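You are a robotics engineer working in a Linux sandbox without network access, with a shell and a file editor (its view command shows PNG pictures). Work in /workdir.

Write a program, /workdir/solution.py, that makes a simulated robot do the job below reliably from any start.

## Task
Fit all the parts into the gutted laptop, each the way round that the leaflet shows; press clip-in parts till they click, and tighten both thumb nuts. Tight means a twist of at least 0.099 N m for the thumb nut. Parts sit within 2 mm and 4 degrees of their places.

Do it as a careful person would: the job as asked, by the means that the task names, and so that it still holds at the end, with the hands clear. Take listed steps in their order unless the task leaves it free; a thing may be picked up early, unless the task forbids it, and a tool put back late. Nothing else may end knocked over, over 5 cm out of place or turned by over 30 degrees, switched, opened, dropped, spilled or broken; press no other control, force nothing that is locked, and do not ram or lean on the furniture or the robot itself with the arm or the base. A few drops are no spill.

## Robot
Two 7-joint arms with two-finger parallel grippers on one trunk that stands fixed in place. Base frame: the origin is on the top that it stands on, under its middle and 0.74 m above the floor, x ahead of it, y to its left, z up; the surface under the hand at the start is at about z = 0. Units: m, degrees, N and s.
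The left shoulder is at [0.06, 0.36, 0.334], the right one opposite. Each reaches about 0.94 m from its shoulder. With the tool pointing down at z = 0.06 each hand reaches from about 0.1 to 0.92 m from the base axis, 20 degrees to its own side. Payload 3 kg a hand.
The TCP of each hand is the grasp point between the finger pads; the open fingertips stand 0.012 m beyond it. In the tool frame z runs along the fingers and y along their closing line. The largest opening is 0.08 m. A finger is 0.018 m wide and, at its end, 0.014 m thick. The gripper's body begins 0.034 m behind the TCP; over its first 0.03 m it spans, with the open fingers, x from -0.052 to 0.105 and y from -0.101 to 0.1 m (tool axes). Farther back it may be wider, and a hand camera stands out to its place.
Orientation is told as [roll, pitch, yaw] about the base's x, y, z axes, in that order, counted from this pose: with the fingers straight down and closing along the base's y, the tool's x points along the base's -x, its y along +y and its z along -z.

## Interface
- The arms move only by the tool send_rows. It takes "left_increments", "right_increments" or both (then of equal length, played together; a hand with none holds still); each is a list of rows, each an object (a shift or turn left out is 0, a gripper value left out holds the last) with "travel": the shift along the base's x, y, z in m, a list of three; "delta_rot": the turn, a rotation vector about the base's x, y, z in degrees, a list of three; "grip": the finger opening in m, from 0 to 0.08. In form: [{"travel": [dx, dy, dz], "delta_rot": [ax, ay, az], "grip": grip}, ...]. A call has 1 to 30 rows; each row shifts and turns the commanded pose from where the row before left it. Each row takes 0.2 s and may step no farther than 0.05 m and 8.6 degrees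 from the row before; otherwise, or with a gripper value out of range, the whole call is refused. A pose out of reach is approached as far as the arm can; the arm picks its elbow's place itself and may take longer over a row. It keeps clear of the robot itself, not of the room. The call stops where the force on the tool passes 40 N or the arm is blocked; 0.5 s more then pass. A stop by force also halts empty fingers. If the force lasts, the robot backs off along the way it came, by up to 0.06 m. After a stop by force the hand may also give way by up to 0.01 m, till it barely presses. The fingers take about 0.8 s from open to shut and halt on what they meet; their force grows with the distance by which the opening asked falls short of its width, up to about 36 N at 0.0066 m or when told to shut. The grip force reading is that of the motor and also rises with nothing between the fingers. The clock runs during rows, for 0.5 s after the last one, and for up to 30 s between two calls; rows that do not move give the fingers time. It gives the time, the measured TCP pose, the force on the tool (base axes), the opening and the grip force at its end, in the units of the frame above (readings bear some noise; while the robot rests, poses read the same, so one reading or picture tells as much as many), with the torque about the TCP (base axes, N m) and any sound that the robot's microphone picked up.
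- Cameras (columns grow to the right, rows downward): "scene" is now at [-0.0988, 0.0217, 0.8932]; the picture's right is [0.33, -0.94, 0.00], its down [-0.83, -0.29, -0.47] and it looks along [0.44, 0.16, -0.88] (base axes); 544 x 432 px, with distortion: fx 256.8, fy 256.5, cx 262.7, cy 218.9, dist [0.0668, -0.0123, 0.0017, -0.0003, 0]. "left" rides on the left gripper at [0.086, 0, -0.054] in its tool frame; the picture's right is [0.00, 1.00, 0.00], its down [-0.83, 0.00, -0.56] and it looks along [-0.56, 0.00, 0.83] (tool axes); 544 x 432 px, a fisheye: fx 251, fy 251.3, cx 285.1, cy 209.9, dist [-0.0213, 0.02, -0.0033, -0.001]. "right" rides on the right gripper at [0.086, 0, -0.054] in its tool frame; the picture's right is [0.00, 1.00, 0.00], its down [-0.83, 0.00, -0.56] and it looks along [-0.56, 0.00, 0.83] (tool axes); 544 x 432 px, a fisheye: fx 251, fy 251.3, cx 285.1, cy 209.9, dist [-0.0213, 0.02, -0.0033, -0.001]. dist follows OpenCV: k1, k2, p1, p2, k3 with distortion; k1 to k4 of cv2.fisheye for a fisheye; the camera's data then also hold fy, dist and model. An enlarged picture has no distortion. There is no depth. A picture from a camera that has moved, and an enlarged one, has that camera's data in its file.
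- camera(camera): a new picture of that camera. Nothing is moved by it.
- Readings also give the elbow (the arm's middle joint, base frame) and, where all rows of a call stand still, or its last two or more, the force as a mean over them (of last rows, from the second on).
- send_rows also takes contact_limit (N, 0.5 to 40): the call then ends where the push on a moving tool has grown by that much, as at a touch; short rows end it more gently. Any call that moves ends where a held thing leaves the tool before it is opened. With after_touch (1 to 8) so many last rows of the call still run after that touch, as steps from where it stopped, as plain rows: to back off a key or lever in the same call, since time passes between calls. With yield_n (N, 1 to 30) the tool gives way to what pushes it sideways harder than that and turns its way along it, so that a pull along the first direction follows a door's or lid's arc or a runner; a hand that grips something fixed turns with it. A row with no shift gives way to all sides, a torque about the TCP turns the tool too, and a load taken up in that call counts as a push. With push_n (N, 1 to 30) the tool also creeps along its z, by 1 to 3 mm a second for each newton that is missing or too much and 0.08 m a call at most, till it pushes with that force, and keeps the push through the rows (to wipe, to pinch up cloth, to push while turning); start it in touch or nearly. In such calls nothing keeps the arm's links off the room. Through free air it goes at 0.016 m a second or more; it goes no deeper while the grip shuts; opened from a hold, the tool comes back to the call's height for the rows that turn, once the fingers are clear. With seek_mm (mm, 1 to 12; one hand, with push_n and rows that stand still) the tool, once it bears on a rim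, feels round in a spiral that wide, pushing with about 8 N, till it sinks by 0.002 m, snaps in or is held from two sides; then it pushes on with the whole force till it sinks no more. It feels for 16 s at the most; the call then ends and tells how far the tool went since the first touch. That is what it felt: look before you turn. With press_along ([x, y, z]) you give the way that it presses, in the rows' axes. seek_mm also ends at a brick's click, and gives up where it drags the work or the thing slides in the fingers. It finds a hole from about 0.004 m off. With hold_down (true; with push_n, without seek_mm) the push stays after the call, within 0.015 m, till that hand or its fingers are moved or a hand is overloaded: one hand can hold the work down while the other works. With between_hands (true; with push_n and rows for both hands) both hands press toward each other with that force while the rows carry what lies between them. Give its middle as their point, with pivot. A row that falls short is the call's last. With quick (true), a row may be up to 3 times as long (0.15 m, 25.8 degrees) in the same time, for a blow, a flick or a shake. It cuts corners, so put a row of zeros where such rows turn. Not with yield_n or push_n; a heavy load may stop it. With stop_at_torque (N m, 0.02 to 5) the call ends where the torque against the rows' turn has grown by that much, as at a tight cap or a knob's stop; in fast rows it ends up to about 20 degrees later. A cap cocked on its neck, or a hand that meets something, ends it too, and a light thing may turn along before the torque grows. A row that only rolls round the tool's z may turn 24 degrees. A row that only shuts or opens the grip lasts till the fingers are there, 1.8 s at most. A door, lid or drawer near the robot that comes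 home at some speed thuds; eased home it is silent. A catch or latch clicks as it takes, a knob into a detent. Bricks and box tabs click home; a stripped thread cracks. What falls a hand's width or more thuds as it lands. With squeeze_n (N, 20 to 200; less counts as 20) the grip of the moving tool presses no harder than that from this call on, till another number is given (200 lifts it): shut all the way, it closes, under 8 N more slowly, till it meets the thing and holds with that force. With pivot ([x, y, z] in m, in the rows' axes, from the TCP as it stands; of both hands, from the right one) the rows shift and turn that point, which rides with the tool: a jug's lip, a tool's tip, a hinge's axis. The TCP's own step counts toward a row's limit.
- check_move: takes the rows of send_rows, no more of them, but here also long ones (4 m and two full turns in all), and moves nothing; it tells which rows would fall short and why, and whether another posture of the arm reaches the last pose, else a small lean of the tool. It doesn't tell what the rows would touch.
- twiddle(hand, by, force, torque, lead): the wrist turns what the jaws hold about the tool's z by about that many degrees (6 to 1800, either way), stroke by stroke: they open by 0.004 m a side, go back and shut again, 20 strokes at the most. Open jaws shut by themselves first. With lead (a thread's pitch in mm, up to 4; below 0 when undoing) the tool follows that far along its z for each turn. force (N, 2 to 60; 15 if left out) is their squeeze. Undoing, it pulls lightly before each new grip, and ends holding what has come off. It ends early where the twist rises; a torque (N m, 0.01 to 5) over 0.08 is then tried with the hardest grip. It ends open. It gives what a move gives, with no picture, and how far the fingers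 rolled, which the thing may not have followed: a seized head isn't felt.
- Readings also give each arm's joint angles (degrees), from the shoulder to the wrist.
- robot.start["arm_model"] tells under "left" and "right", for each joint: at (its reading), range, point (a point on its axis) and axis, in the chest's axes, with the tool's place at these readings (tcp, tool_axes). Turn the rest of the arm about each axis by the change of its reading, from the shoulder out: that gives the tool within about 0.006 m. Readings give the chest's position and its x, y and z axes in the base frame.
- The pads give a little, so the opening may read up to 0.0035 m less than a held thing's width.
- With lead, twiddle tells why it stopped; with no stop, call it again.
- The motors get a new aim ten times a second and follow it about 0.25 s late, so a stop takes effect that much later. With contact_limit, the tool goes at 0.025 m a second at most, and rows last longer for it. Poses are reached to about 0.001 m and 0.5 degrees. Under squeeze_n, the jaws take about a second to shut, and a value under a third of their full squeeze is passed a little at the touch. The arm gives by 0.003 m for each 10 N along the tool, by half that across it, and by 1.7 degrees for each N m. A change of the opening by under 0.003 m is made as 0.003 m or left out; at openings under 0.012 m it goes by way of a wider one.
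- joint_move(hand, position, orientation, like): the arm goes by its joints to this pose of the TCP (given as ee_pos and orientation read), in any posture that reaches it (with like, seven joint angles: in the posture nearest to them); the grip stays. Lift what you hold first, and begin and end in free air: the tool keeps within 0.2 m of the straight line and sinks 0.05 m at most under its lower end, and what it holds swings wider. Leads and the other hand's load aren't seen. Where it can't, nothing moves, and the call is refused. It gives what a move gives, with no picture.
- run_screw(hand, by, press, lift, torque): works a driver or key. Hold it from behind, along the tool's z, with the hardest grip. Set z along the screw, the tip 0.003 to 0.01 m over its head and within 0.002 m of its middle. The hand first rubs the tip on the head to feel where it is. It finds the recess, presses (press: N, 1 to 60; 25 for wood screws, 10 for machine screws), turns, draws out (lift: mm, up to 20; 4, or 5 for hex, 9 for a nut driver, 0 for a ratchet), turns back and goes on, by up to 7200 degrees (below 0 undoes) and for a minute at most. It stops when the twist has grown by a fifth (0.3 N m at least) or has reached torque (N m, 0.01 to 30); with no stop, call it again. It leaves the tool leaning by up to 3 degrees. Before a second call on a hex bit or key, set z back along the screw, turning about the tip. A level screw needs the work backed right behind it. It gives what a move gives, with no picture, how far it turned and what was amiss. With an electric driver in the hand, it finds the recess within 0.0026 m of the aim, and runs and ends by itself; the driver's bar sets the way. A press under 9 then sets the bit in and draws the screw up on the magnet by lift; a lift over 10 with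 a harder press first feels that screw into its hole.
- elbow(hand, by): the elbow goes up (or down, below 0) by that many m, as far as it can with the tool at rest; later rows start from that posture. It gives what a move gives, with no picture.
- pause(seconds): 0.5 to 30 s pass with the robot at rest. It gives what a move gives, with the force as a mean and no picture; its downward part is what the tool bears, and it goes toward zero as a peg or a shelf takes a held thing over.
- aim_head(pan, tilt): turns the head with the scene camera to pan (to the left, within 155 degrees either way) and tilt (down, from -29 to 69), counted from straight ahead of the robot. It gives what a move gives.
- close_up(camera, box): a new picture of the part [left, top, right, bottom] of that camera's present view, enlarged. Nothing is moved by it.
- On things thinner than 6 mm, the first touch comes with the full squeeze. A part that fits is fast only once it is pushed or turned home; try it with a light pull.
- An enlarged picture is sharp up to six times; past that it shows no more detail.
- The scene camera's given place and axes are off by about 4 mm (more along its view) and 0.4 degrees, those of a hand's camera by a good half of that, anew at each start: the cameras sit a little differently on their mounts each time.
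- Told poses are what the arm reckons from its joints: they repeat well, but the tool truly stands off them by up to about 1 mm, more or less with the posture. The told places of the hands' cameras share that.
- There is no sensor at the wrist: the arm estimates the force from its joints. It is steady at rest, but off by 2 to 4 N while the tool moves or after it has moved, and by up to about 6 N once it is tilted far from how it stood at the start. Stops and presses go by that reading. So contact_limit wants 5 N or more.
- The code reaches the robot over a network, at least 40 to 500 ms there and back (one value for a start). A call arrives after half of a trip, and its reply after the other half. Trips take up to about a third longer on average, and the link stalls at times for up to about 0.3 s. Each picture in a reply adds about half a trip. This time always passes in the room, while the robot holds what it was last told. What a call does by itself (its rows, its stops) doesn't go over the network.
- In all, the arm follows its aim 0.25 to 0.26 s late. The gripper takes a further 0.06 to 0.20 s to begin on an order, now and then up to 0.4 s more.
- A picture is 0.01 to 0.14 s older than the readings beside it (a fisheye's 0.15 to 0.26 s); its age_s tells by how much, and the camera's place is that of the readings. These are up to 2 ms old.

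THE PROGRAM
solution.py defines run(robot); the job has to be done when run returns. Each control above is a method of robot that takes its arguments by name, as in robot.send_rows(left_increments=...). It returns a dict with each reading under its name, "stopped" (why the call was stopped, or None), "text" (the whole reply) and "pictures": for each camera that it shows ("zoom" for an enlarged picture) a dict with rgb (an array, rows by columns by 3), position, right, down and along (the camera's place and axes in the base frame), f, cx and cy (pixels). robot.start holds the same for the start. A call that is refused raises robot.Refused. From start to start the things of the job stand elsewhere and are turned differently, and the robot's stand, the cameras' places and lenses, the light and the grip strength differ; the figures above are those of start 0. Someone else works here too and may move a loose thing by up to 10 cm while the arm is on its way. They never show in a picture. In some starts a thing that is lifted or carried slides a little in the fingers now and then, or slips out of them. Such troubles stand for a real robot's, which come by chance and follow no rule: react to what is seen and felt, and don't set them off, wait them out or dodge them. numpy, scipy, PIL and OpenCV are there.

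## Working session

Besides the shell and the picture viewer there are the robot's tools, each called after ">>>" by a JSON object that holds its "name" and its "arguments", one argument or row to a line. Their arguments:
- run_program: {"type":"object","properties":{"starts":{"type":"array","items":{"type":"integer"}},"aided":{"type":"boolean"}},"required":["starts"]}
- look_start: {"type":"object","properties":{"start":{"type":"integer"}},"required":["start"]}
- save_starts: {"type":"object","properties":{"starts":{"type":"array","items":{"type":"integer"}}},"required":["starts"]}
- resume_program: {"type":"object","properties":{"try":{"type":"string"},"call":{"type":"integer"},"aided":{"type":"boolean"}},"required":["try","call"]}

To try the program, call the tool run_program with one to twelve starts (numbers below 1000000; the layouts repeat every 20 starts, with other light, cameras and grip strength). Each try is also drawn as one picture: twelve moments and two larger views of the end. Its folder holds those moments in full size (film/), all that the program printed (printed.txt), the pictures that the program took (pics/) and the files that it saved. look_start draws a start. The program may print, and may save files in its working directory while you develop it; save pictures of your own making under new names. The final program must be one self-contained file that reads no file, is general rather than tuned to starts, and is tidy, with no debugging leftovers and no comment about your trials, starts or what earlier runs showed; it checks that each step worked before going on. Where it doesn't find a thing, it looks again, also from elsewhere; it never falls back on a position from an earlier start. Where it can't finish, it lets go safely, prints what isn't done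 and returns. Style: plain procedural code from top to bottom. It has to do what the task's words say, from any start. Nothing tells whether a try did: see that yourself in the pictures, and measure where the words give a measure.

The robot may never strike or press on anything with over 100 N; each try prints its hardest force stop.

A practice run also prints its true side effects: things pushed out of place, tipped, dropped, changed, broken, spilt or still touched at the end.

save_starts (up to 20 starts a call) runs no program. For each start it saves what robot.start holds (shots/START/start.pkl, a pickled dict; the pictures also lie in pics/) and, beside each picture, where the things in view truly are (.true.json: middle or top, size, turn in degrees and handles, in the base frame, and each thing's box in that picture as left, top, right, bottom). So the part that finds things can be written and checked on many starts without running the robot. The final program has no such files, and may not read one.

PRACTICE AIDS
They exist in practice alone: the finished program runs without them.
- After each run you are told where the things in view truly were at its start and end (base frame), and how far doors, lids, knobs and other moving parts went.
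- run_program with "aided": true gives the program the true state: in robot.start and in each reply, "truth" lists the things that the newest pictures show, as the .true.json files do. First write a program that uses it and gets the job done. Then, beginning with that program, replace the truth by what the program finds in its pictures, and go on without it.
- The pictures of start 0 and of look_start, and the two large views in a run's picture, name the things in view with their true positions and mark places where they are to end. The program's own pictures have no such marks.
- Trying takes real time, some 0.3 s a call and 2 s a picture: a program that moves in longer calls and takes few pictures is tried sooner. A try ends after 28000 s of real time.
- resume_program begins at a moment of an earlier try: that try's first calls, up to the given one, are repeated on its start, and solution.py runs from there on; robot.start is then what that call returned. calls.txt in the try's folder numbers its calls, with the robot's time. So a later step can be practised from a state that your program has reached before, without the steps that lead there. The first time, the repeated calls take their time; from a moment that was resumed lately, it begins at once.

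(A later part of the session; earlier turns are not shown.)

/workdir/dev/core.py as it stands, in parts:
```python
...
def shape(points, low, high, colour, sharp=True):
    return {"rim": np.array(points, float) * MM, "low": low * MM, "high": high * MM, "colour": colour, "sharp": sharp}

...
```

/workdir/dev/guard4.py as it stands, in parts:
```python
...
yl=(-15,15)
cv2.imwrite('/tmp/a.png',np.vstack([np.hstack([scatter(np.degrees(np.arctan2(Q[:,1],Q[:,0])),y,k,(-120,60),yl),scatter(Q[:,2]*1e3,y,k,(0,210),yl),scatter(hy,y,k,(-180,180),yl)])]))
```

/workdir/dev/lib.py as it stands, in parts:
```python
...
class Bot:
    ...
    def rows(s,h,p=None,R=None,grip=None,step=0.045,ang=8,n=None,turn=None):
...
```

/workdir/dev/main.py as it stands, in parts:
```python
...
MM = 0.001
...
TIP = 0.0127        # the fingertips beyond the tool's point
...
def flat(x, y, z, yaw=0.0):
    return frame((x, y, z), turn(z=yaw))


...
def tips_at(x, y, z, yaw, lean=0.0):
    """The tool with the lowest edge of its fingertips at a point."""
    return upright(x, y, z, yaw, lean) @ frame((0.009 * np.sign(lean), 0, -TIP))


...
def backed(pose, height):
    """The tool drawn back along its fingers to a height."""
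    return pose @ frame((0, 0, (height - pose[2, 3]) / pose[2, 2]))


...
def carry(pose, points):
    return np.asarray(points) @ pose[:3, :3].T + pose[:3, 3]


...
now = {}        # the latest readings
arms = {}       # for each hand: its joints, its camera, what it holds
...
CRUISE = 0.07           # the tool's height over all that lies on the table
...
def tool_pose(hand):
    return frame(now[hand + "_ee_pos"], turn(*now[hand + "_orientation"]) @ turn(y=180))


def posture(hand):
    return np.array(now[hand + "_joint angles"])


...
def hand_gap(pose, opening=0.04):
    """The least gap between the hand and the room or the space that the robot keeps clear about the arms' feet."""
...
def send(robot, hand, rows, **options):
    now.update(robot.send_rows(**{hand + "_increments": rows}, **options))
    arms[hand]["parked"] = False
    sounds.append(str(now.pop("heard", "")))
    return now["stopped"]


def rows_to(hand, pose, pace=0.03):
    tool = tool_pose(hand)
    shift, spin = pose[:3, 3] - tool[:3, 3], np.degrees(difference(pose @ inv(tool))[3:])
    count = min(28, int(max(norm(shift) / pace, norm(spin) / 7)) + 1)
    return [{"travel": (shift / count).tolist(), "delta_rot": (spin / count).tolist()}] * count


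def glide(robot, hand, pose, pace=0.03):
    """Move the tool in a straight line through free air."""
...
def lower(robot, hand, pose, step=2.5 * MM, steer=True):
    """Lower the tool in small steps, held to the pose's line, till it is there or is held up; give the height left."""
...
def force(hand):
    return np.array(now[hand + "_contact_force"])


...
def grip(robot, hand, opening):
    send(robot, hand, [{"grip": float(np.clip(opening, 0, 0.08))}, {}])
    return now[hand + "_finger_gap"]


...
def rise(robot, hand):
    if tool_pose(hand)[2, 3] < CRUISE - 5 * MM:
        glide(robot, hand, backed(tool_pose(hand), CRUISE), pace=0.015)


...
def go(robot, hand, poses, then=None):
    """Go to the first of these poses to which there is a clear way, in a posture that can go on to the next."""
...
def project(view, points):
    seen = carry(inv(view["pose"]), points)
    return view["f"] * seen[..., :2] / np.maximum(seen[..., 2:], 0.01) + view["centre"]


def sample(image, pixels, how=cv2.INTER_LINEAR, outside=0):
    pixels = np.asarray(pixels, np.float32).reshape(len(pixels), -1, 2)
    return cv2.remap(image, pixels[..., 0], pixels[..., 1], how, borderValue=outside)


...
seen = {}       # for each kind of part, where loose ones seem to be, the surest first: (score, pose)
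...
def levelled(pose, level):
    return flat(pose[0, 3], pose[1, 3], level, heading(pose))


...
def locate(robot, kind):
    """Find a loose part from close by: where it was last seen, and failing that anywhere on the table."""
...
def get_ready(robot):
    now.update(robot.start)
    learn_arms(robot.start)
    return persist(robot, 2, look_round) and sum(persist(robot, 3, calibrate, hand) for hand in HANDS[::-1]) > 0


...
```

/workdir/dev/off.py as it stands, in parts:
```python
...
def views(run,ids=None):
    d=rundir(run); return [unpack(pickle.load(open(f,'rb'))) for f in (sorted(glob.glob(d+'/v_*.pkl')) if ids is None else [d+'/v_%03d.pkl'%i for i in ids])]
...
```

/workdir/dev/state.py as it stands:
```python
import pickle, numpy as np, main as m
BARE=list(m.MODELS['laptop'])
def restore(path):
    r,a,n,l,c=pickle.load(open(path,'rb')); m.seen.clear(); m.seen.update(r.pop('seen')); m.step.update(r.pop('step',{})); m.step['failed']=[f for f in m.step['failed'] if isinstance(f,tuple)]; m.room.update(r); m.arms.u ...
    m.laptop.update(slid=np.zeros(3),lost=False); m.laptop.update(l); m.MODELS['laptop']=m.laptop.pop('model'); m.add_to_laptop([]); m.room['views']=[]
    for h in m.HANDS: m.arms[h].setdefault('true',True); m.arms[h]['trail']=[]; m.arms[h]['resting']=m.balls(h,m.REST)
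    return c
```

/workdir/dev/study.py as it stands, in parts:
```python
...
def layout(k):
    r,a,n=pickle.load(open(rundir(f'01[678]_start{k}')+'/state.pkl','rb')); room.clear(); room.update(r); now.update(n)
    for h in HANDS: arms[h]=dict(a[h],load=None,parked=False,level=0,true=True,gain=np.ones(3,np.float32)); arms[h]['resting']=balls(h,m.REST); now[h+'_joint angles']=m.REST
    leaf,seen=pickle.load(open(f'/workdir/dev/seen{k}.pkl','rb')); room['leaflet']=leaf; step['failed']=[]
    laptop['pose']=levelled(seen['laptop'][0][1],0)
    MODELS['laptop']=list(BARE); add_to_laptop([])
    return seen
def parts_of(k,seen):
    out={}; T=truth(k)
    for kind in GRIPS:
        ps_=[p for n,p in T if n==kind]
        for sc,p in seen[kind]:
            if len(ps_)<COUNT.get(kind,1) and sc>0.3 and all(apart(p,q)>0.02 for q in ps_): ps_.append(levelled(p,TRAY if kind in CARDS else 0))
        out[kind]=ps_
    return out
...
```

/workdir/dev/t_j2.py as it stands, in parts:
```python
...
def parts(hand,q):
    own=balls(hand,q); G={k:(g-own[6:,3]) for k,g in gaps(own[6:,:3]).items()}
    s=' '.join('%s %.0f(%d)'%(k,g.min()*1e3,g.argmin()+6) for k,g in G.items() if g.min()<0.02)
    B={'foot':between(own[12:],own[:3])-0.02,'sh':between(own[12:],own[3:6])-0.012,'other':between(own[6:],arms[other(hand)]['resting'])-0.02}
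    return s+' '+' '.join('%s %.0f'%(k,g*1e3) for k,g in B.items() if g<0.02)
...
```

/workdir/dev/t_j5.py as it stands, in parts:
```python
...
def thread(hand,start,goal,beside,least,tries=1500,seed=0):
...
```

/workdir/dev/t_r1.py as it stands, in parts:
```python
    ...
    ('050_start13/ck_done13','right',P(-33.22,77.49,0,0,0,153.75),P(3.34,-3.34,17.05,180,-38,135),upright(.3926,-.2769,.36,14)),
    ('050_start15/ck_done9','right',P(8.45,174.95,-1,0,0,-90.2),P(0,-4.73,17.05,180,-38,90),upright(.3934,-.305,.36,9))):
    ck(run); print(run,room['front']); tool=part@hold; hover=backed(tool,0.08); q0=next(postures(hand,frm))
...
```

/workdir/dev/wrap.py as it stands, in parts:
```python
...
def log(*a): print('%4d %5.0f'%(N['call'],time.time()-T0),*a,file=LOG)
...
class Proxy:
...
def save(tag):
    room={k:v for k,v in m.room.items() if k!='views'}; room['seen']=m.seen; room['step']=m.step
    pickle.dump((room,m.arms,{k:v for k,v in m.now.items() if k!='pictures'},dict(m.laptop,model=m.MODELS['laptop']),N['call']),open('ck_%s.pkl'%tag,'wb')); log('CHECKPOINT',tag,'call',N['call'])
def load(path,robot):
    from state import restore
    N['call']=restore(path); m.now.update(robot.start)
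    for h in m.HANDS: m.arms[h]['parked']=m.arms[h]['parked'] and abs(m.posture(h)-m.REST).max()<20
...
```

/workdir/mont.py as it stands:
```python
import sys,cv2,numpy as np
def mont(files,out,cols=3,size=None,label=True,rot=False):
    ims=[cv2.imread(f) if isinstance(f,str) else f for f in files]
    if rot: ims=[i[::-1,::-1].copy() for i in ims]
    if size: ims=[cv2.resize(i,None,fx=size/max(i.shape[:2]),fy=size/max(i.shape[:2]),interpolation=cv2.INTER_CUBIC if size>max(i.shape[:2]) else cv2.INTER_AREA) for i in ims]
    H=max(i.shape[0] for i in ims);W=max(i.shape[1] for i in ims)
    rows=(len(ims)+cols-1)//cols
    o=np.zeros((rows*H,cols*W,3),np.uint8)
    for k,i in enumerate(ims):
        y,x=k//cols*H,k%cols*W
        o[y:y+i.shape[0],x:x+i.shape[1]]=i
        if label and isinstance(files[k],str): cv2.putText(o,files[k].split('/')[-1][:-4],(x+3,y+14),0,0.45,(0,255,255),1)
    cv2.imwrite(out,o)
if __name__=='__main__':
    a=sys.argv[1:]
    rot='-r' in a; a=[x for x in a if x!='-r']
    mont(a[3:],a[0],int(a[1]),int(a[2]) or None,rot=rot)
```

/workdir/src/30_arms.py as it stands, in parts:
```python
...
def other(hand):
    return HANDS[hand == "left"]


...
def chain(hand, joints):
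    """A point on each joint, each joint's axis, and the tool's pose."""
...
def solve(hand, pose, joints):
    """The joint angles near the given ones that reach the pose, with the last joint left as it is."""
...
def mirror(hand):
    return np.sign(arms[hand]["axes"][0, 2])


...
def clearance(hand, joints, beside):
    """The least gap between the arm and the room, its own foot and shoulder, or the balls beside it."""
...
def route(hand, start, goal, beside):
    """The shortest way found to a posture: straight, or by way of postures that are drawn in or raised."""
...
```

```bash
cd /workdir; cat runs/054_start13/printed.txt | head -30; tail -30 runs/054_start13/log.txt | cut -c1-330
```

```text
 120    66 right 0 270 right hand would fall short: row 1 (row 1: the arm would meet the robot's body; short by 0.22 m and 36.0 degrees; no clear posture reaches the last pose from here; it does with the tool turned by [0.0, -30.0, 0.0] degrees about the base axes)
 120    66 right 0 280 right hand would fall short: row 1 (row 1: the arm would meet the robot's body; short by 0.27 m and 41.0 degrees; no clear posture reaches the last pose from here; it does with the tool turned by [5.0, -30.0, 0.0] degrees about the base axes)
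 120    67 right 0 290 right hand would fall short: row 1 (row 1: the arm would meet the robot's body; short by 0.282 m and 39.0 degrees; no clear posture reaches the last pose from here; it does with the tool turned by [-13.0, -27.0, 0.0] degrees about the base axes)
 120    67 SAY right 0  250(-12)? 260(-12)+ 270(-12)? 280(-12)? 290(-12)?
 120    67 SAY right 15 
 120    67 right 28 50 right hand would fall short: row 1 (row 1: the arm would meet the robot's body; short by 0.22 m and 8.0 degrees; no clear posture reaches the last pose from here)
 120    67 right 28 60 right hand would fall short: row 1 (row 1: the arm would meet the robot's body; short by 0.256 m and 9.0 degrees; no clear posture reaches the last pose from here)
 120    67 right 28 70 right hand would fall short: row 1 (row 1: the arm would meet the robot's body; short by 0.265 m and 12.0 degrees; another posture of the arm reaches the last pose)
 120    67 SAY right 28  50(-9)? 60(-8)? 70(-10)+
 120    68 right 38 40 right hand would fall short: row 1 (row 1: the arm would meet the robot's body; short by 0.21 m and 10.0 degrees; no clear posture reaches the last pose from here)
 120    68 right 38 50 right hand would fall short: row 1 (row 1: the arm would meet the robot's body; short by 0.214 m and 10.0 degrees; no clear posture reaches the last pose from here)
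 120    68 right 38 60 right hand would fall short: row 1 (row 1: the arm would meet the robot's body; short by 0.245 m and 12.0 degrees; no clear posture reaches the last pose from here; it does with the tool turned by [-12.0, -20.0, 18.0] degrees about the base axes)
 120    68 right 38 70 right hand would fall short: row 1 (row 1: the arm would meet the robot's body; short by 0.264 m and 14.0 degrees; another posture of the arm reaches the last pose)
 120    68 right 38 80 right hand would fall short: row 1 (row 1: the arm would meet the robot's body; short by 0.27 m and 17.0 degrees; another posture of the arm reaches the last pose)
 120    69 right 38 90 right hand would fall short: row 1 (row 1: the arm would meet the robot's body; short by 0.276 m and 19.0 degrees; another posture of the arm reaches the last pose)
 120    69 right 38 100 right hand would fall short: row 1 (row 1: the arm would meet the robot's body; short by 0.281 m and 22.0 degrees; another posture of the arm reaches the last pose)
 120    69 right 38 110 right hand would fall short: row 1 (row 1: the arm would meet the robot's body; short by 0.279 m and 25.0 degrees; another posture of the arm reaches the last pose)
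 120    69 right 38 120 right hand would fall short: row 1 (row 1: the arm would meet the robot's body; short by 0.27 m and 26.0 degrees; another posture of the arm reaches the last pose)
 120    70 right 38 130 right hand would fall short: row 1 (row 1: the arm would meet the robot's body; short by 0.269 m and 30.0 degrees; another posture of the arm reaches the last pose)
 120    70 right 38 140 right hand would fall short: row 1 (row 1: the arm would meet the robot's body; short by 0.244 m and 30.0 degrees; another posture of the arm reaches the last pose)
 120    70 SAY right 38  40(-11)? 50(-7)? 60(-3)? 70(0)+ 80(-3)+ 90(-5)+ 100(-6)+ 110(-5)+ 120(-3)+ 130(0)+ 140(-6)+
 120    70 right 46 40 right hand would fall short: row 1 (row 1: the arm would meet the robot's body; short by 0.208 m and 12.0 degrees; no clear posture reaches the last pose from here)
 120    70 right 46 50 right hand would fall short: row 1 (row 1: the arm would meet the robot's body; short by 0.215 m and 12.0 degrees; no clear posture reaches the last pose from here)
 120    71 right 46 90 right hand would fall short: row 1 (row 1: the arm would meet the robot's body; short by 0.278 m and 21.0 degrees; another posture of the arm reaches the last pose)
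 120    71 right 46 100 right hand would fall short: row 1 (row 1: the arm would meet the robot's body; short by 0.283 m and 24.0 degrees; another posture of the arm reaches the last pose)
 120    71 right 46 110 right hand would fall short: row 1 (row 1: the arm would meet the robot's body; short by 0.295 m and 28.0 degrees; another posture of the arm reaches the last pose)
 120    71 right 46 120 right hand would fall short: row 1 (row 1: the arm would meet the robot's body; short by 0.295 m and 30.0 degrees; another posture of the arm reaches the last pose)
 120    71 right 46 130 right hand would fall short: row 1 (row 1: the arm would meet the robot's body; short by 0.283 m and 32.0 degrees; another posture of the arm reaches the last pose)
 120    72 right 46 140 right hand would fall short: row 1 (row 1: the arm would meet the robot's body; short by 0.27 m and 33.0 degrees; another posture of the arm reaches the last pose)
 120    72 SAY right 46  40(-10)? 50(-6)? 90(-5)+ 100(12)+ 110(12)+ 120(13)+ 130(14)+ 140(2)+
```

```bash
cd /workdir; grep SAY runs/054_start13/log.txt | cut -c16-250; sed -n 1,116p src/40_pictures.py | grep -n "def overlook" -A22; grep -n "joints allow" -m2 runs/054_start13/calls.txt; python - <<'EOF'
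import pickle
s=pickle.load(open('/workdir/shots/13/start.pkl','rb')); print(s['arm_model']['left']['range'], s['arm_model']['right']['range'])
EOF
```

```text
left hand would fall short: row 1 (row 1: the arm would meet the robot's body; short by 0.399 m and 52.0 degrees; no clear posture reaches the last pose from here)
left hand would fall short: row 1 (row 1: joint 2, 4 at its end (1 is at the shoulder); short by 0.401 m and 48.0 degrees; no clear posture reaches the last pose from here)
left -37  220(-11)? 230(-8)? 240(-4)? 250(1)? 260(5)+ 270(9)+ 280(13)+ 290(16)+ 300(16)+ 310(4)+ 320(-7)+
left -33  220(-11)? 230(-8)? 240(-4)? 250(0)+ 260(4)+ 270(8)+ 280(12)+ 290(16)+ 300(12)+ 310(-0)+ 320(-11)+
left -24  230(-10)? 240(-6)? 250(-2)+ 260(3)+ 270(6)+ 280(11)+ 290(14)+ 300(2)+ 310(-10)+
left -15  240(-8)? 250(-4)? 260(-0)+ 270(0)+ 280(2)+ 290(3)+ 300(-8)+
left 0  250(-12)? 260(-12)+ 270(-12)? 280(-12)? 290(-12)?
left 15 
left 28  50(-9)? 60(-8)? 70(-10)+
left 38  40(-11)? 50(-7)? 60(-3)? 70(0)? 80(-3)? 90(-5)+ 100(-6)+ 110(-5)+ 120(-3)+ 130(0)+ 140(-6)+
left 46  40(-10)? 50(-6)? 90(-5)+ 100(12)+ 110(12)+ 120(13)+ 130(14)+ 140(2)+
right -37  220(-11)? 230(-8)? 240(-4)? 250(1)+ 260(5)+ 270(9)+ 280(13)+ 290(16)+ 300(16)+ 310(4)+ 320(-7)+
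right -33  220(-11)? 230(-8)? 240(-4)? 250(0)+ 260(4)+ 270(8)+ 280(12)+ 290(16)+ 300(12)? 310(-0)+ 320(-11)+
right -24  230(-10)? 240(-6)? 250(-2)? 260(3)? 270(6)? 280(11)? 290(14)? 300(2)+ 310(-10)+
right -15  240(-8)? 250(-4)? 260(-0)? 270(0)? 280(2)? 290(3)? 300(-8)+
right 0  250(-12)? 260(-12)+ 270(-12)? 280(-12)? 290(-12)?
right 15 
right 28  50(-9)? 60(-8)? 70(-10)+
right 38  40(-11)? 50(-7)? 60(-3)? 70(0)+ 80(-3)+ 90(-5)+ 100(-6)+ 110(-5)+ 120(-3)+ 130(0)+ 140(-6)+
right 46  40(-10)? 50(-6)? 90(-5)+ 100(12)+ 110(12)+ 120(13)+ 130(14)+ 140(2)+
77:def overlook(robot, hand, point, height, turned=0):
78-    """Bring the camera over a point, with the tool at this height and the wrist turned about so much from plain."""
79-    plain, options = bearing_of(hand, point) + turned, []
80-    for slant, aside in itertools.product((10, 22, 34, 44), range(-180, 180, 30)):
81-        ahead = (height - CAMERA[2, 3]) * np.tan(slant * DEGREE) - CAMERA[0, 3]
82-        place = carry(flat(point[0], point[1], height, plain + aside), (-ahead, 0, 0))
83-        options.append((5 * slant + abs(aside), upright(*place, plain + aside)))
84-    return go(robot, hand, [pose for _, pose in sorted(options, key=lambda o: o[0]) if in_sight(hand, pose, point)])
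85-
86-
87-def nearest_hands(point):
88-    return sorted(HANDS, key=lambda hand: norm(arms[hand]["points"][0, :2] - point[:2]))
89-
90-
91-def balance(hand):
92-    """Scale the camera's colours so that the table has its own."""
93-    table = [view["rgb"][is_teal(view["rgb"])] for view in room["views"] if view["hand"] == hand]
94-    if not sum(len(pixels) for pixels in table):
95-        raise Trouble(f"the {hand} camera does not see the table")
96-    arms[hand]["gain"] = np.float32(TABLE / np.median(np.vstack(table), axis=0))
97-
98-
99-def survey(robot, turned=0):
[[-164.0, 164.0], [-99.0, 99.0], [-164.0, 164.0], [6.0, 174.0], [-164.0, 164.0], [-33.0, 179.0], [-209.0, 119.0]] [[-164.0, 164.0], [-99.0, 99.0], [-164.0, 164.0], [6.0, 174.0], [-164.0, 164.0], [-33.0, 179.0], [-209.0, 119.0]]
```

```bash
cd /workdir/dev && cat > t_j6.py <<'EOF'
from t_j2 import *
exec(open('t_j5.py').read().split("def thread")[1].split("for h,yaw")[0].join(['def thread','']))
k=int(sys.argv[1]); seen=layout(k); part=parts_of(k,seen)['charging jack'][0]
rng=np.random.default_rng(0); h=sys.argv[2]
for yaw,lean in ((290,-15),(290,-24),(290,-33),(120,46),(130,38)):
    beside=arms[other(h)]['resting']; low,high=arms[h]['range'].T
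    tool=flat(*part[:2,3],0.002,yaw)@tips_at(2*MM*np.sign(lean),0,0,0,lean); rows=[]
    for _ in range(1200):
        q=rng.uniform(low,high); q[3]=rng.uniform(90,170); q=solve(h,tool,q)
        if q is None: continue
        c=clearance(h,q,beside)
        if c<-0.005: continue
        cs=[c]
        for z in (0.04,0.07):
            hov=solve(h,backed(tool,z),q); cs.append(-1 if hov is None else clearance(h,hov,beside))
        rows.append((min(cs[:2]),np.array(cs),q))
    rows.sort(key=lambda r:-r[0]); print(h,yaw,lean,len(rows)); done=[]
    for c,cs,q in rows:
        if all(abs(q-d).max()>35 for d in done) and c>-0.002 and len(done)<4:
            done.append(q); hov=solve(h,backed(tool,0.04),q); n,way=thread(h,m.REST,hov,beside,min(0,cs[1]-MM),600)
            print('   ',np.round(q).astype(int),np.round(cs*1e3),parts(h,q),'| plain',bool(route(h,m.REST,hov,beside)),'rrt',n)
EOF
(python t_j6.py 13 left > /tmp/a13.txt & python t_j6.py 13 right > /tmp/a15.txt; wait); cat /tmp/a13.txt; echo; cat /tmp/a15.txt
```

```text
left 290 -15 44
    [ -6 -32 141 154 133   7 -62] [ 3.  7. 13.] pole 3(21) pfoot 11(22) bar 3(21) bench 7(10)  | plain False rrt 600
left 290 -24 0
left 290 -33 37
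    [ -11  -26  134  157 -145   17 -156] [13. 14. -6.] pole 13(12)  | plain False rrt 600
left 120 46 2
left 130 38 37
    [  10  -45  145  169   40  -18 -106] [    1.     3. -1000.] pole 1(19) pfoot 16(24) bar 5(18) bench 11(11) foot 14 sh 13 | plain False rrt 600
    [  11  -44  119  154 -118    1   27] [  0.   0. -13.] pole 0(19) pfoot 16(24) bar 5(18) bench 11(13)  | plain False rrt 600

right 290 -15 0
right 290 -24 0
right 290 -33 42
    [-119  -46 -137  118  -36   68 -161] [  0.   2. -25.] pole 0(13)  | plain False rrt 600
    [  59   47   44  118  -37   69 -160] [ -0.   1. -26.] pole -0(13)  | plain False rrt 600
right 120 46 32
    [ 74  49  35 107 -33  83  10] [  1.  -0. -19.] pole 1(11) other 20 | plain False rrt 600
    [-109  -51 -142  107  -36   85   11] [  8.  -1. -20.] pole 8(11) other 19 | plain False rrt 600
right 130 38 18
    [ 48  69  64 113 -64  95  19] [  0.   6. -10.] pole 0(19) pfoot 16(24) bar 5(18)  | plain False rrt 600
    [-129  -63 -120  113  -60   90   17] [ 0.  7. -9.] pole 0(19) pfoot 16(24) bar 5(18)  | plain False rrt 600
```

```bash
cd /workdir/dev && cat > t_j7.py <<'EOF'
from t_j2 import *
exec(open('t_j5.py').read().split("def thread")[1].split("for h,yaw")[0].join(['def thread','']))
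k=13; seen=layout(k); part=parts_of(k,seen)['charging jack'][0]
h='left'; beside=arms[other(h)]['resting']; side=mirror(h)
for yaw,lean in eval(sys.argv[1]):
    tool=flat(*part[:2,3],0.002,yaw)@tips_at(2*MM*np.sign(lean),0,0,0,lean); rows=[]
    for base in ([-11,-26,134,157,-145,17],[160,26,-40,157,-145,17],[150,26,-30,160,150,17],[140,25,0,168,40,-25]):
        best=None
        for roll in range(-200,115,10):
            q=solve(h,tool,base+[roll])
            if q is None: continue
            hov=solve(h,backed(tool,0.04),q)
            if hov is None: continue
            c=min(clearance(h,q,beside),clearance(h,hov,beside))
            if best is None or c>best[0]: best=c,hov
        if best and best[0]>0:
            t=time.time(); n,way=thread(h,m.REST,best[1],beside,0,4000)
            print(yaw,lean,np.round(best[1]).astype(int),'%.0f'%(best[0]*1e3),parts(h,best[1]),'| plain',bool(route(h,m.REST,best[1],beside)),'rrt',n,'%.0fs'%(time.time()-t),flush=True)
            if way and lean==-33 and yaw==290:
                for j in way[::-4][:12]: print('       ',np.round(j).astype(int),np.round(chain(h,j)[2][:3,3]*1e3),parts(h,j))
EOF
(python t_j7.py '(290,-33),(280,-33),(270,-33),(300,-33)' > /tmp/a13.txt & python t_j7.py '(290,-24),(280,-24),(290,-28),(280,-28),(290,-37)' > /tmp/a15.txt; wait); cat /tmp/a13.txt; echo; cat /tmp/a15.txt
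```

```text
290 -33 [   3  -23  121  161 -141   14 -160] 8   | plain False rrt 569 1s
        [   3  -23  121  161 -141   14 -160] [-39.  92.  40.]  
        [  -1  -31  116  161 -156   13 -168] [57. 76. 46.] pole 10(10) pfoot 9(23) 
        [  -8  -42  118  162 -160   10 -161] [143. 107.  45.] pole 3(10) sh 13
        [  -8  -42  105  163 -157   17 -156] [202.  77.  89.] pole 4(13) bar 20(14) sh 1
        [  -8  -47   98  160 -158   32 -149] [240. -16. 157.] pole 3(11) 
        [  -8  -47   96  158 -151   37 -142] [246. -43. 185.] pole 1(11) 
        [  -7  -43   95  157 -135   38 -133] [246. -50. 196.] pole 1(13) 
        [  -7  -39   95  156 -120   40 -123] [249. -51. 204.] pole 5(11) 
        [  -3  -38   86  149 -117   41 -133] [ 248. -109.  279.] pole 2(10) 
        [  -2  -37   77  144 -107   46 -129] [ 289. -119.  372.] pole 16(11) 
        [  -2  -38   69  140  -95   54 -119] [348. -77. 464.]  
        [  -1  -39   60  136  -83   62 -110] [392.  -7. 539.]  
280 -33 [  -2  -19  125  163 -153   19 -160] 16   | plain False rrt 3114 7s
270 -33 [ -21  -12  138  165 -160   24 -170] 8   | plain False rrt 1349 3s
270 -33 [ 159   12  -42  165 -160   24 -170] 8   | plain False rrt 384 1s
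300 -33 [  11  -33  116  157 -136    4 -150] 6 pole 18(12) bench 12(13)  | plain False rrt 3783 9s

290 -37 [  14  -30  118  161 -142   13 -150] 9 bench 13(13)  | plain False rrt 4000 9s
```

```bash
cd /workdir; cat > solution.py <<'EOF'
import sys; sys.path.insert(0,'/workdir/dev')
from wrap import *
from main import *
def run(robot):
    raw=robot; robot=Proxy(robot); m.get_ready(robot); save('ready')
    seen['thumb nut'].insert(0,(1,flat(0.132,0.273,0)))
    part,view=m.locate(robot,'thumb nut'); h='right'; part=levelled(part,arms[h]['level'])
    for yaw,lean in ((130,-36),(110,-36),(150,-36),(-50,45),(-75,45),(-25,45)):
        aim=lambda d: flat(*part[:3,3],yaw)@tips_at(d*MM*np.sign(lean),0,0.001,0,lean)
        try: go(robot,h,[backed(aim(14),CRUISE)])
        except Trouble as e: log(yaw,lean,e); continue
        grip(robot,h,0.03); glide(robot,h,backed(aim(18),0.035),0.01); lower(robot,h,aim(18),4*MM)
        for d in (14,11,9,7,5,3):
            send(robot,h,rows_to(h,aim(d),MM)+[{}]*2); tool=tool_pose(h); edge=carry(tool,(-0.009*np.sign(lean),0,TIP))
            log('RES',yaw,lean,d,'edge r %.1f z %.1f'%(norm(edge[:2]-arms['left']['points'][0,:2])*1e3,edge[2]*1e3),'nut r %.1f'%(norm(part[:2,3]-arms['left']['points'][0,:2])*1e3),'miss',np.round((tool-aim(d))[:3,3]*1e3,1),'gap %.1f'%(hand_gap(tool,0.03)*1e3),now['stopped'],force(h),np.round(posture(h)))
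            if norm((tool-aim(d))[:3,3])>3*MM: break
        send(robot,h,rows_to(h,aim(18),2*MM)+[{}]); rise(robot,h)
EOF
```

```text
(no output)
```

>>> {"name": "run_program", "arguments": {
  "starts": [2]
}}

```text
start 2: the program ran to its end; ended at 343 s after 183 calls; force stops 0; side effects: none; picture: runs/055_start2/film.png
truly, at the start (base frame, m): gutted laptop middle [0.315, 0.211, 0.009], turned -88.0 degrees; main board middle [0.353, 0.708, 0.017], turned 1.0 degrees; heat sink middle [0.417, 0.508, 0.009], turned -125.0 degrees; port board middle [0.65, -0.04, 0.005], turned 178.0 degrees; laptop speaker middle [0.658, -0.126, 0.005], turned 117.0 degrees; laptop speaker middle [0.503, 0.012, 0.005], turned 105.0 degrees; processor middle [0.247, -0.118, 0.015], turned -91.0 degrees; ram module middle [0.243, -0.044, 0.016], turned -91.0 degrees; ram module middle [0.305, -0.046, 0.016], turned -91.0 degrees; solid state stick middle [0.305, -0.144, 0.016], turned -91.0 degrees; wifi card middle [0.246, -0.178, 0.016], turned -91.0 degrees; coin cell middle [0.299, -0.216, 0.016], turned -91.0 degrees; thumb nut middle [0.132, 0.273, 0.005], turned -169.0 degrees; thumb nut middle [0.513, 0.163, 0.005], turned -116.0 degrees; charging jack middle [0.18, -0.006, 0.006], turned 133.0 degrees; hinge cover middle [0.407, -0.112, 0.005], turned 74.0 degrees
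truly, at the end (base frame, m): gutted laptop middle [0.315, 0.211, 0.009], turned -88.0 degrees; main board middle [0.353, 0.708, 0.017], turned 1.0 degrees; heat sink middle [0.417, 0.508, 0.009], turned -125.0 degrees; port board middle [0.65, -0.04, 0.005], turned 178.0 degrees; laptop speaker middle [0.658, -0.126, 0.005], turned 117.0 degrees; laptop speaker middle [0.503, 0.012, 0.005], turned 105.0 degrees; processor middle [0.247, -0.118, 0.015], turned -91.0 degrees; ram module middle [0.243, -0.044, 0.016], turned -91.0 degrees; ram module middle [0.305, -0.046, 0.016], turned -91.0 degrees; solid state stick middle [0.305, -0.144, 0.016], turned -91.0 degrees; wifi card middle [0.246, -0.178, 0.016], turned -91.0 degrees; coin cell middle [0.299, -0.216, 0.016], turned -91.0 degrees; thumb nut middle [0.132, 0.273, 0.005], turned -169.0 degrees; thumb nut middle [0.513, 0.163, 0.005], turned -116.0 degrees; charging jack middle [0.18, -0.006, 0.006], turned 133.0 degrees; hinge cover middle [0.407, -0.112, 0.005], turned 74.0 degrees
```

```bash
cd /workdir; grep -E "RES|no clear|CHECKP|SAY|<locate" runs/055_start2/log.txt | cut -c1-200
```

```text
 117    96 CHECKPOINT ready call 117
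 122   100 <locate 3.8s ('thumb nut', '(131.45 273.00 -0.49 | -0.01 0.03 -91.41)')
 133   106 RES 130 -36 14 edge r 130.9 z 7.6 nut r 112.6 miss [ 4.3 -0.9  7.2] gap 4.8 None [ 6.1 -9.3 21.1] [ 34.  56.  41. 118. -26.   3. -47.]
 146   112 RES 110 -36 14 edge r 125.7 z 0.4 nut r 112.6 miss [0.2 0.4 0. ] gap -0.4 None [ 0.9 -0.7  3.5] [ 49.  51.  28. 123. -15. -16. -32.]
 147   112 RES 110 -36 11 edge r 123.3 z 1.0 nut r 112.6 miss [-0.1 -0.4  0.6] gap -2.6 None [-0.8  1.   0.7] [ 49.  51.  28. 122. -15. -16. -32.]
 148   113 RES 110 -36 9 edge r 123.3 z 0.9 nut r 112.6 miss [ 0.6 -2.3  0.5] gap -2.6 None [0.1 0.9 0.7] [ 49.  51.  28. 122. -15. -16. -32.]
 149   113 RES 110 -36 7 edge r 123.3 z 1.0 nut r 112.6 miss [ 1.3 -4.2  0.6] gap -2.6 None [-0.1  0.3  1.8] [ 49.  51.  28. 122. -15. -16. -32.]
 161   119 RES 150 -36 14 edge r 129.6 z 6.4 nut r 112.6 miss [ 4.2 -0.5  6. ] gap 1.1 None [ 2.6 -8.5 18.7] [ 26.  64.  50. 111. -28.  22. -68.]
 171   126 RES -50 45 14 edge r 135.1 z 21.0 nut r 112.6 miss [ 4.8 -7.  20.7] gap -2.3 None [-0.8  0.8  0.6] [ 24.  62.  52. 123.   1.  -2. 100.]
 173   127 -75 45 the right hand has no clear way to its aim
 181   131 RES -25 45 14 edge r 136.9 z 21.1 nut r 112.6 miss [11.  -5.5 20.7] gap 1.2 None [-0.7 -0.3 -0.8] [ 15.  75.  60. 109. -29.  31. 101.]
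```

```bash
cd /workdir/dev; cat t_f1.py | head -30; grep picture ../runs/055_start2/log.txt | tail -1; python - <<'EOF'
from off import *
def top(v,x0,x1,y0,y1,z=0,s=0.0008):
    g=np.dstack(np.meshgrid(np.arange(y1,y0,-s),np.arange(x1,x0,-s)))[...,::-1]; g=np.dstack([g,np.full(g.shape[:2],z)])
    im=np.clip(sample(v['rgb'],project(v,g)),0,255).astype(np.uint8)[...,::-1].copy()
    for x in np.arange(-0.3,0.4,0.05):
        r=int((x1-x)/s); cv2.line(im,(0,r),(im.shape[1],r),(0,255,255),1); cv2.putText(im,'%.2f'%x,(0,r-2),0,.4,(0,255,255))
    for y in np.arange(-0.1,0.6,0.05):
        c=int((y1-y)/s); cv2.line(im,(c,0),(c,im.shape[0]),(0,255,255),1); cv2.putText(im,'%.2f'%y,(c+2,10),0,.4,(0,255,255))
    return im
import glob
n=len(glob.glob('/workdir/runs/055_start2/v_*'))-1
a=top(views('055_start2',[n])[0],-0.1,0.3,0.1,0.45); b=top(views('050_start15',[212])[0],-0.2,0.2,0.0,0.35)
h=min(a.shape[0],b.shape[0]); cv2.imwrite('/tmp/a.png',np.hstack([a[:h],b[:h]]))
EOF
```

```text
from study import *
def topdown(k,size=0.002):
    seen=layout(k); V=views(f'01[678]_start{k}')
    x,y=np.meshgrid(np.arange(0.8,-0.2,-size),np.arange(0.85,-0.45,-size),indexing='ij')
    out=np.zeros(x.shape+(3,),np.float32); best=np.full(x.shape,9.)
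    for v in V:
        px=project(v,np.dstack([x,y,0*x+0.008])); ok=sample(1-v['hidden'],px,cv2.INTER_NEAREST)>0
        d=np.hypot(x-v['pose'][0,3],y-v['pose'][1,3]); use=ok&(d<best); out[use]=sample(v['rgb'],px)[use]; best[use]=d[use]
    im=np.clip(out[...,::-1],0,255).astype(np.uint8).copy()
    for h in HANDS:
        p=arms[h]['points'][0]; cv2.circle(im,(int((0.85-p[1])/size),int((0.8-p[0])/size)),int(0.105/size),(0,0,255),1)
    cv2.putText(im,'L%d'%k,(5,20),0,.7,(255,255,255),2); print(k,ps(laptop['pose']),ps(room['leaflet']),{a:round(room[a],3) for a in('back','front','left','right')})
    return im
if __name__=='__main__':
    I=[topdown(k) for k in (2,9,17,16)]
    cv2.imwrite('/workdir/o.png',np.vstack([np.hstack(I[:2]),np.hstack(I[2:])]))
 122   100 picture 29 right [0.132 0.273 0.   ] 0.16
```

View /tmp/a.png

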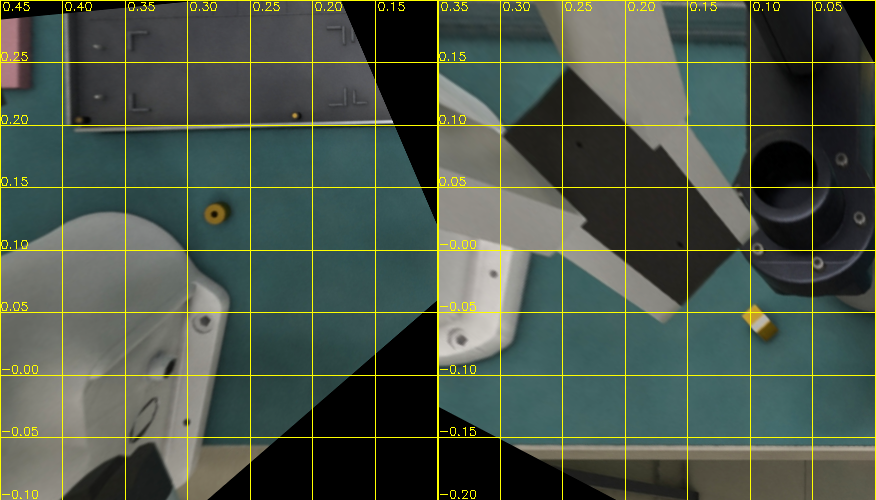

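```bash
cd /workdir; cp -r src src_055; grep -n "then\b" src/*.py | grep -v '"""' ; grep -n "go(robot" src/*.py | grep -v "def "
```

```text
src/30_arms.py:136:def postures(hand, pose, swings=PLAIN + FLIPPED, then=None, spare=-2 * MM):
src/30_arms.py:140:    way = [pose] if then is None else [pose, pose @ nudge(difference(inv(pose) @ then) / 2), then]
src/30_arms.py:211:def has_way(hand, pose, then=None):
src/30_arms.py:212:    return any(route(hand, REST, joints, arms[other(hand)]["resting"]) for joints in postures(hand, pose, then=then))
src/30_arms.py:325:def go(robot, hand, poses, then=None):
src/30_arms.py:331:                 for joints in postures(hand, pose, swings, then))
src/70_handling.py:79:    joints = next(postures(hand, hover, then=pose, spare=0), None) if gap > 0 else None
src/40_pictures.py:84:    return go(robot, hand, [pose for _, pose in sorted(options, key=lambda o: o[0]) if in_sight(hand, pose, point)])
src/60_locating.py:216:            go(robot, hand, [pose])
src/60_locating.py:218:    above = go(robot, hand, [upright(*spot[:2], CRUISE, plain + aside) for aside in (0, 45, -45, 90, -90)])
src/70_handling.py:171:    go(robot, hand, [at_height(hover @ frame((-ahead, 0, 0)), hover[2, 3]) for ahead in (0.06, 0.03, 0, -0.03)])
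src/70_handling.py:178:    go(robot, hand, [backed(aim(0), CRUISE)], aim(0))
src/70_handling.py:259:    go(robot, hand, [at_height(aim(0), CRUISE)], aim(0))
src/70_handling.py:285:    go(robot, hand, [backed(tool, CRUISE)], tool)
src/70_handling.py:289:    let_go(robot, hand, 4 * MM)
src/70_handling.py:299:    go(robot, hand, [backed(tool, CRUISE)], tool)
src/70_handling.py:400:    go(robot, hand, [at_height(tool, CRUISE)], tool)
src/90_run.py:56:        let_go(robot, hand, 1.2 * MM if kind in HEMMED_IN else 3 * MM)
src/90_run.py:134:            let_go(robot, hand, 4 * MM)
```

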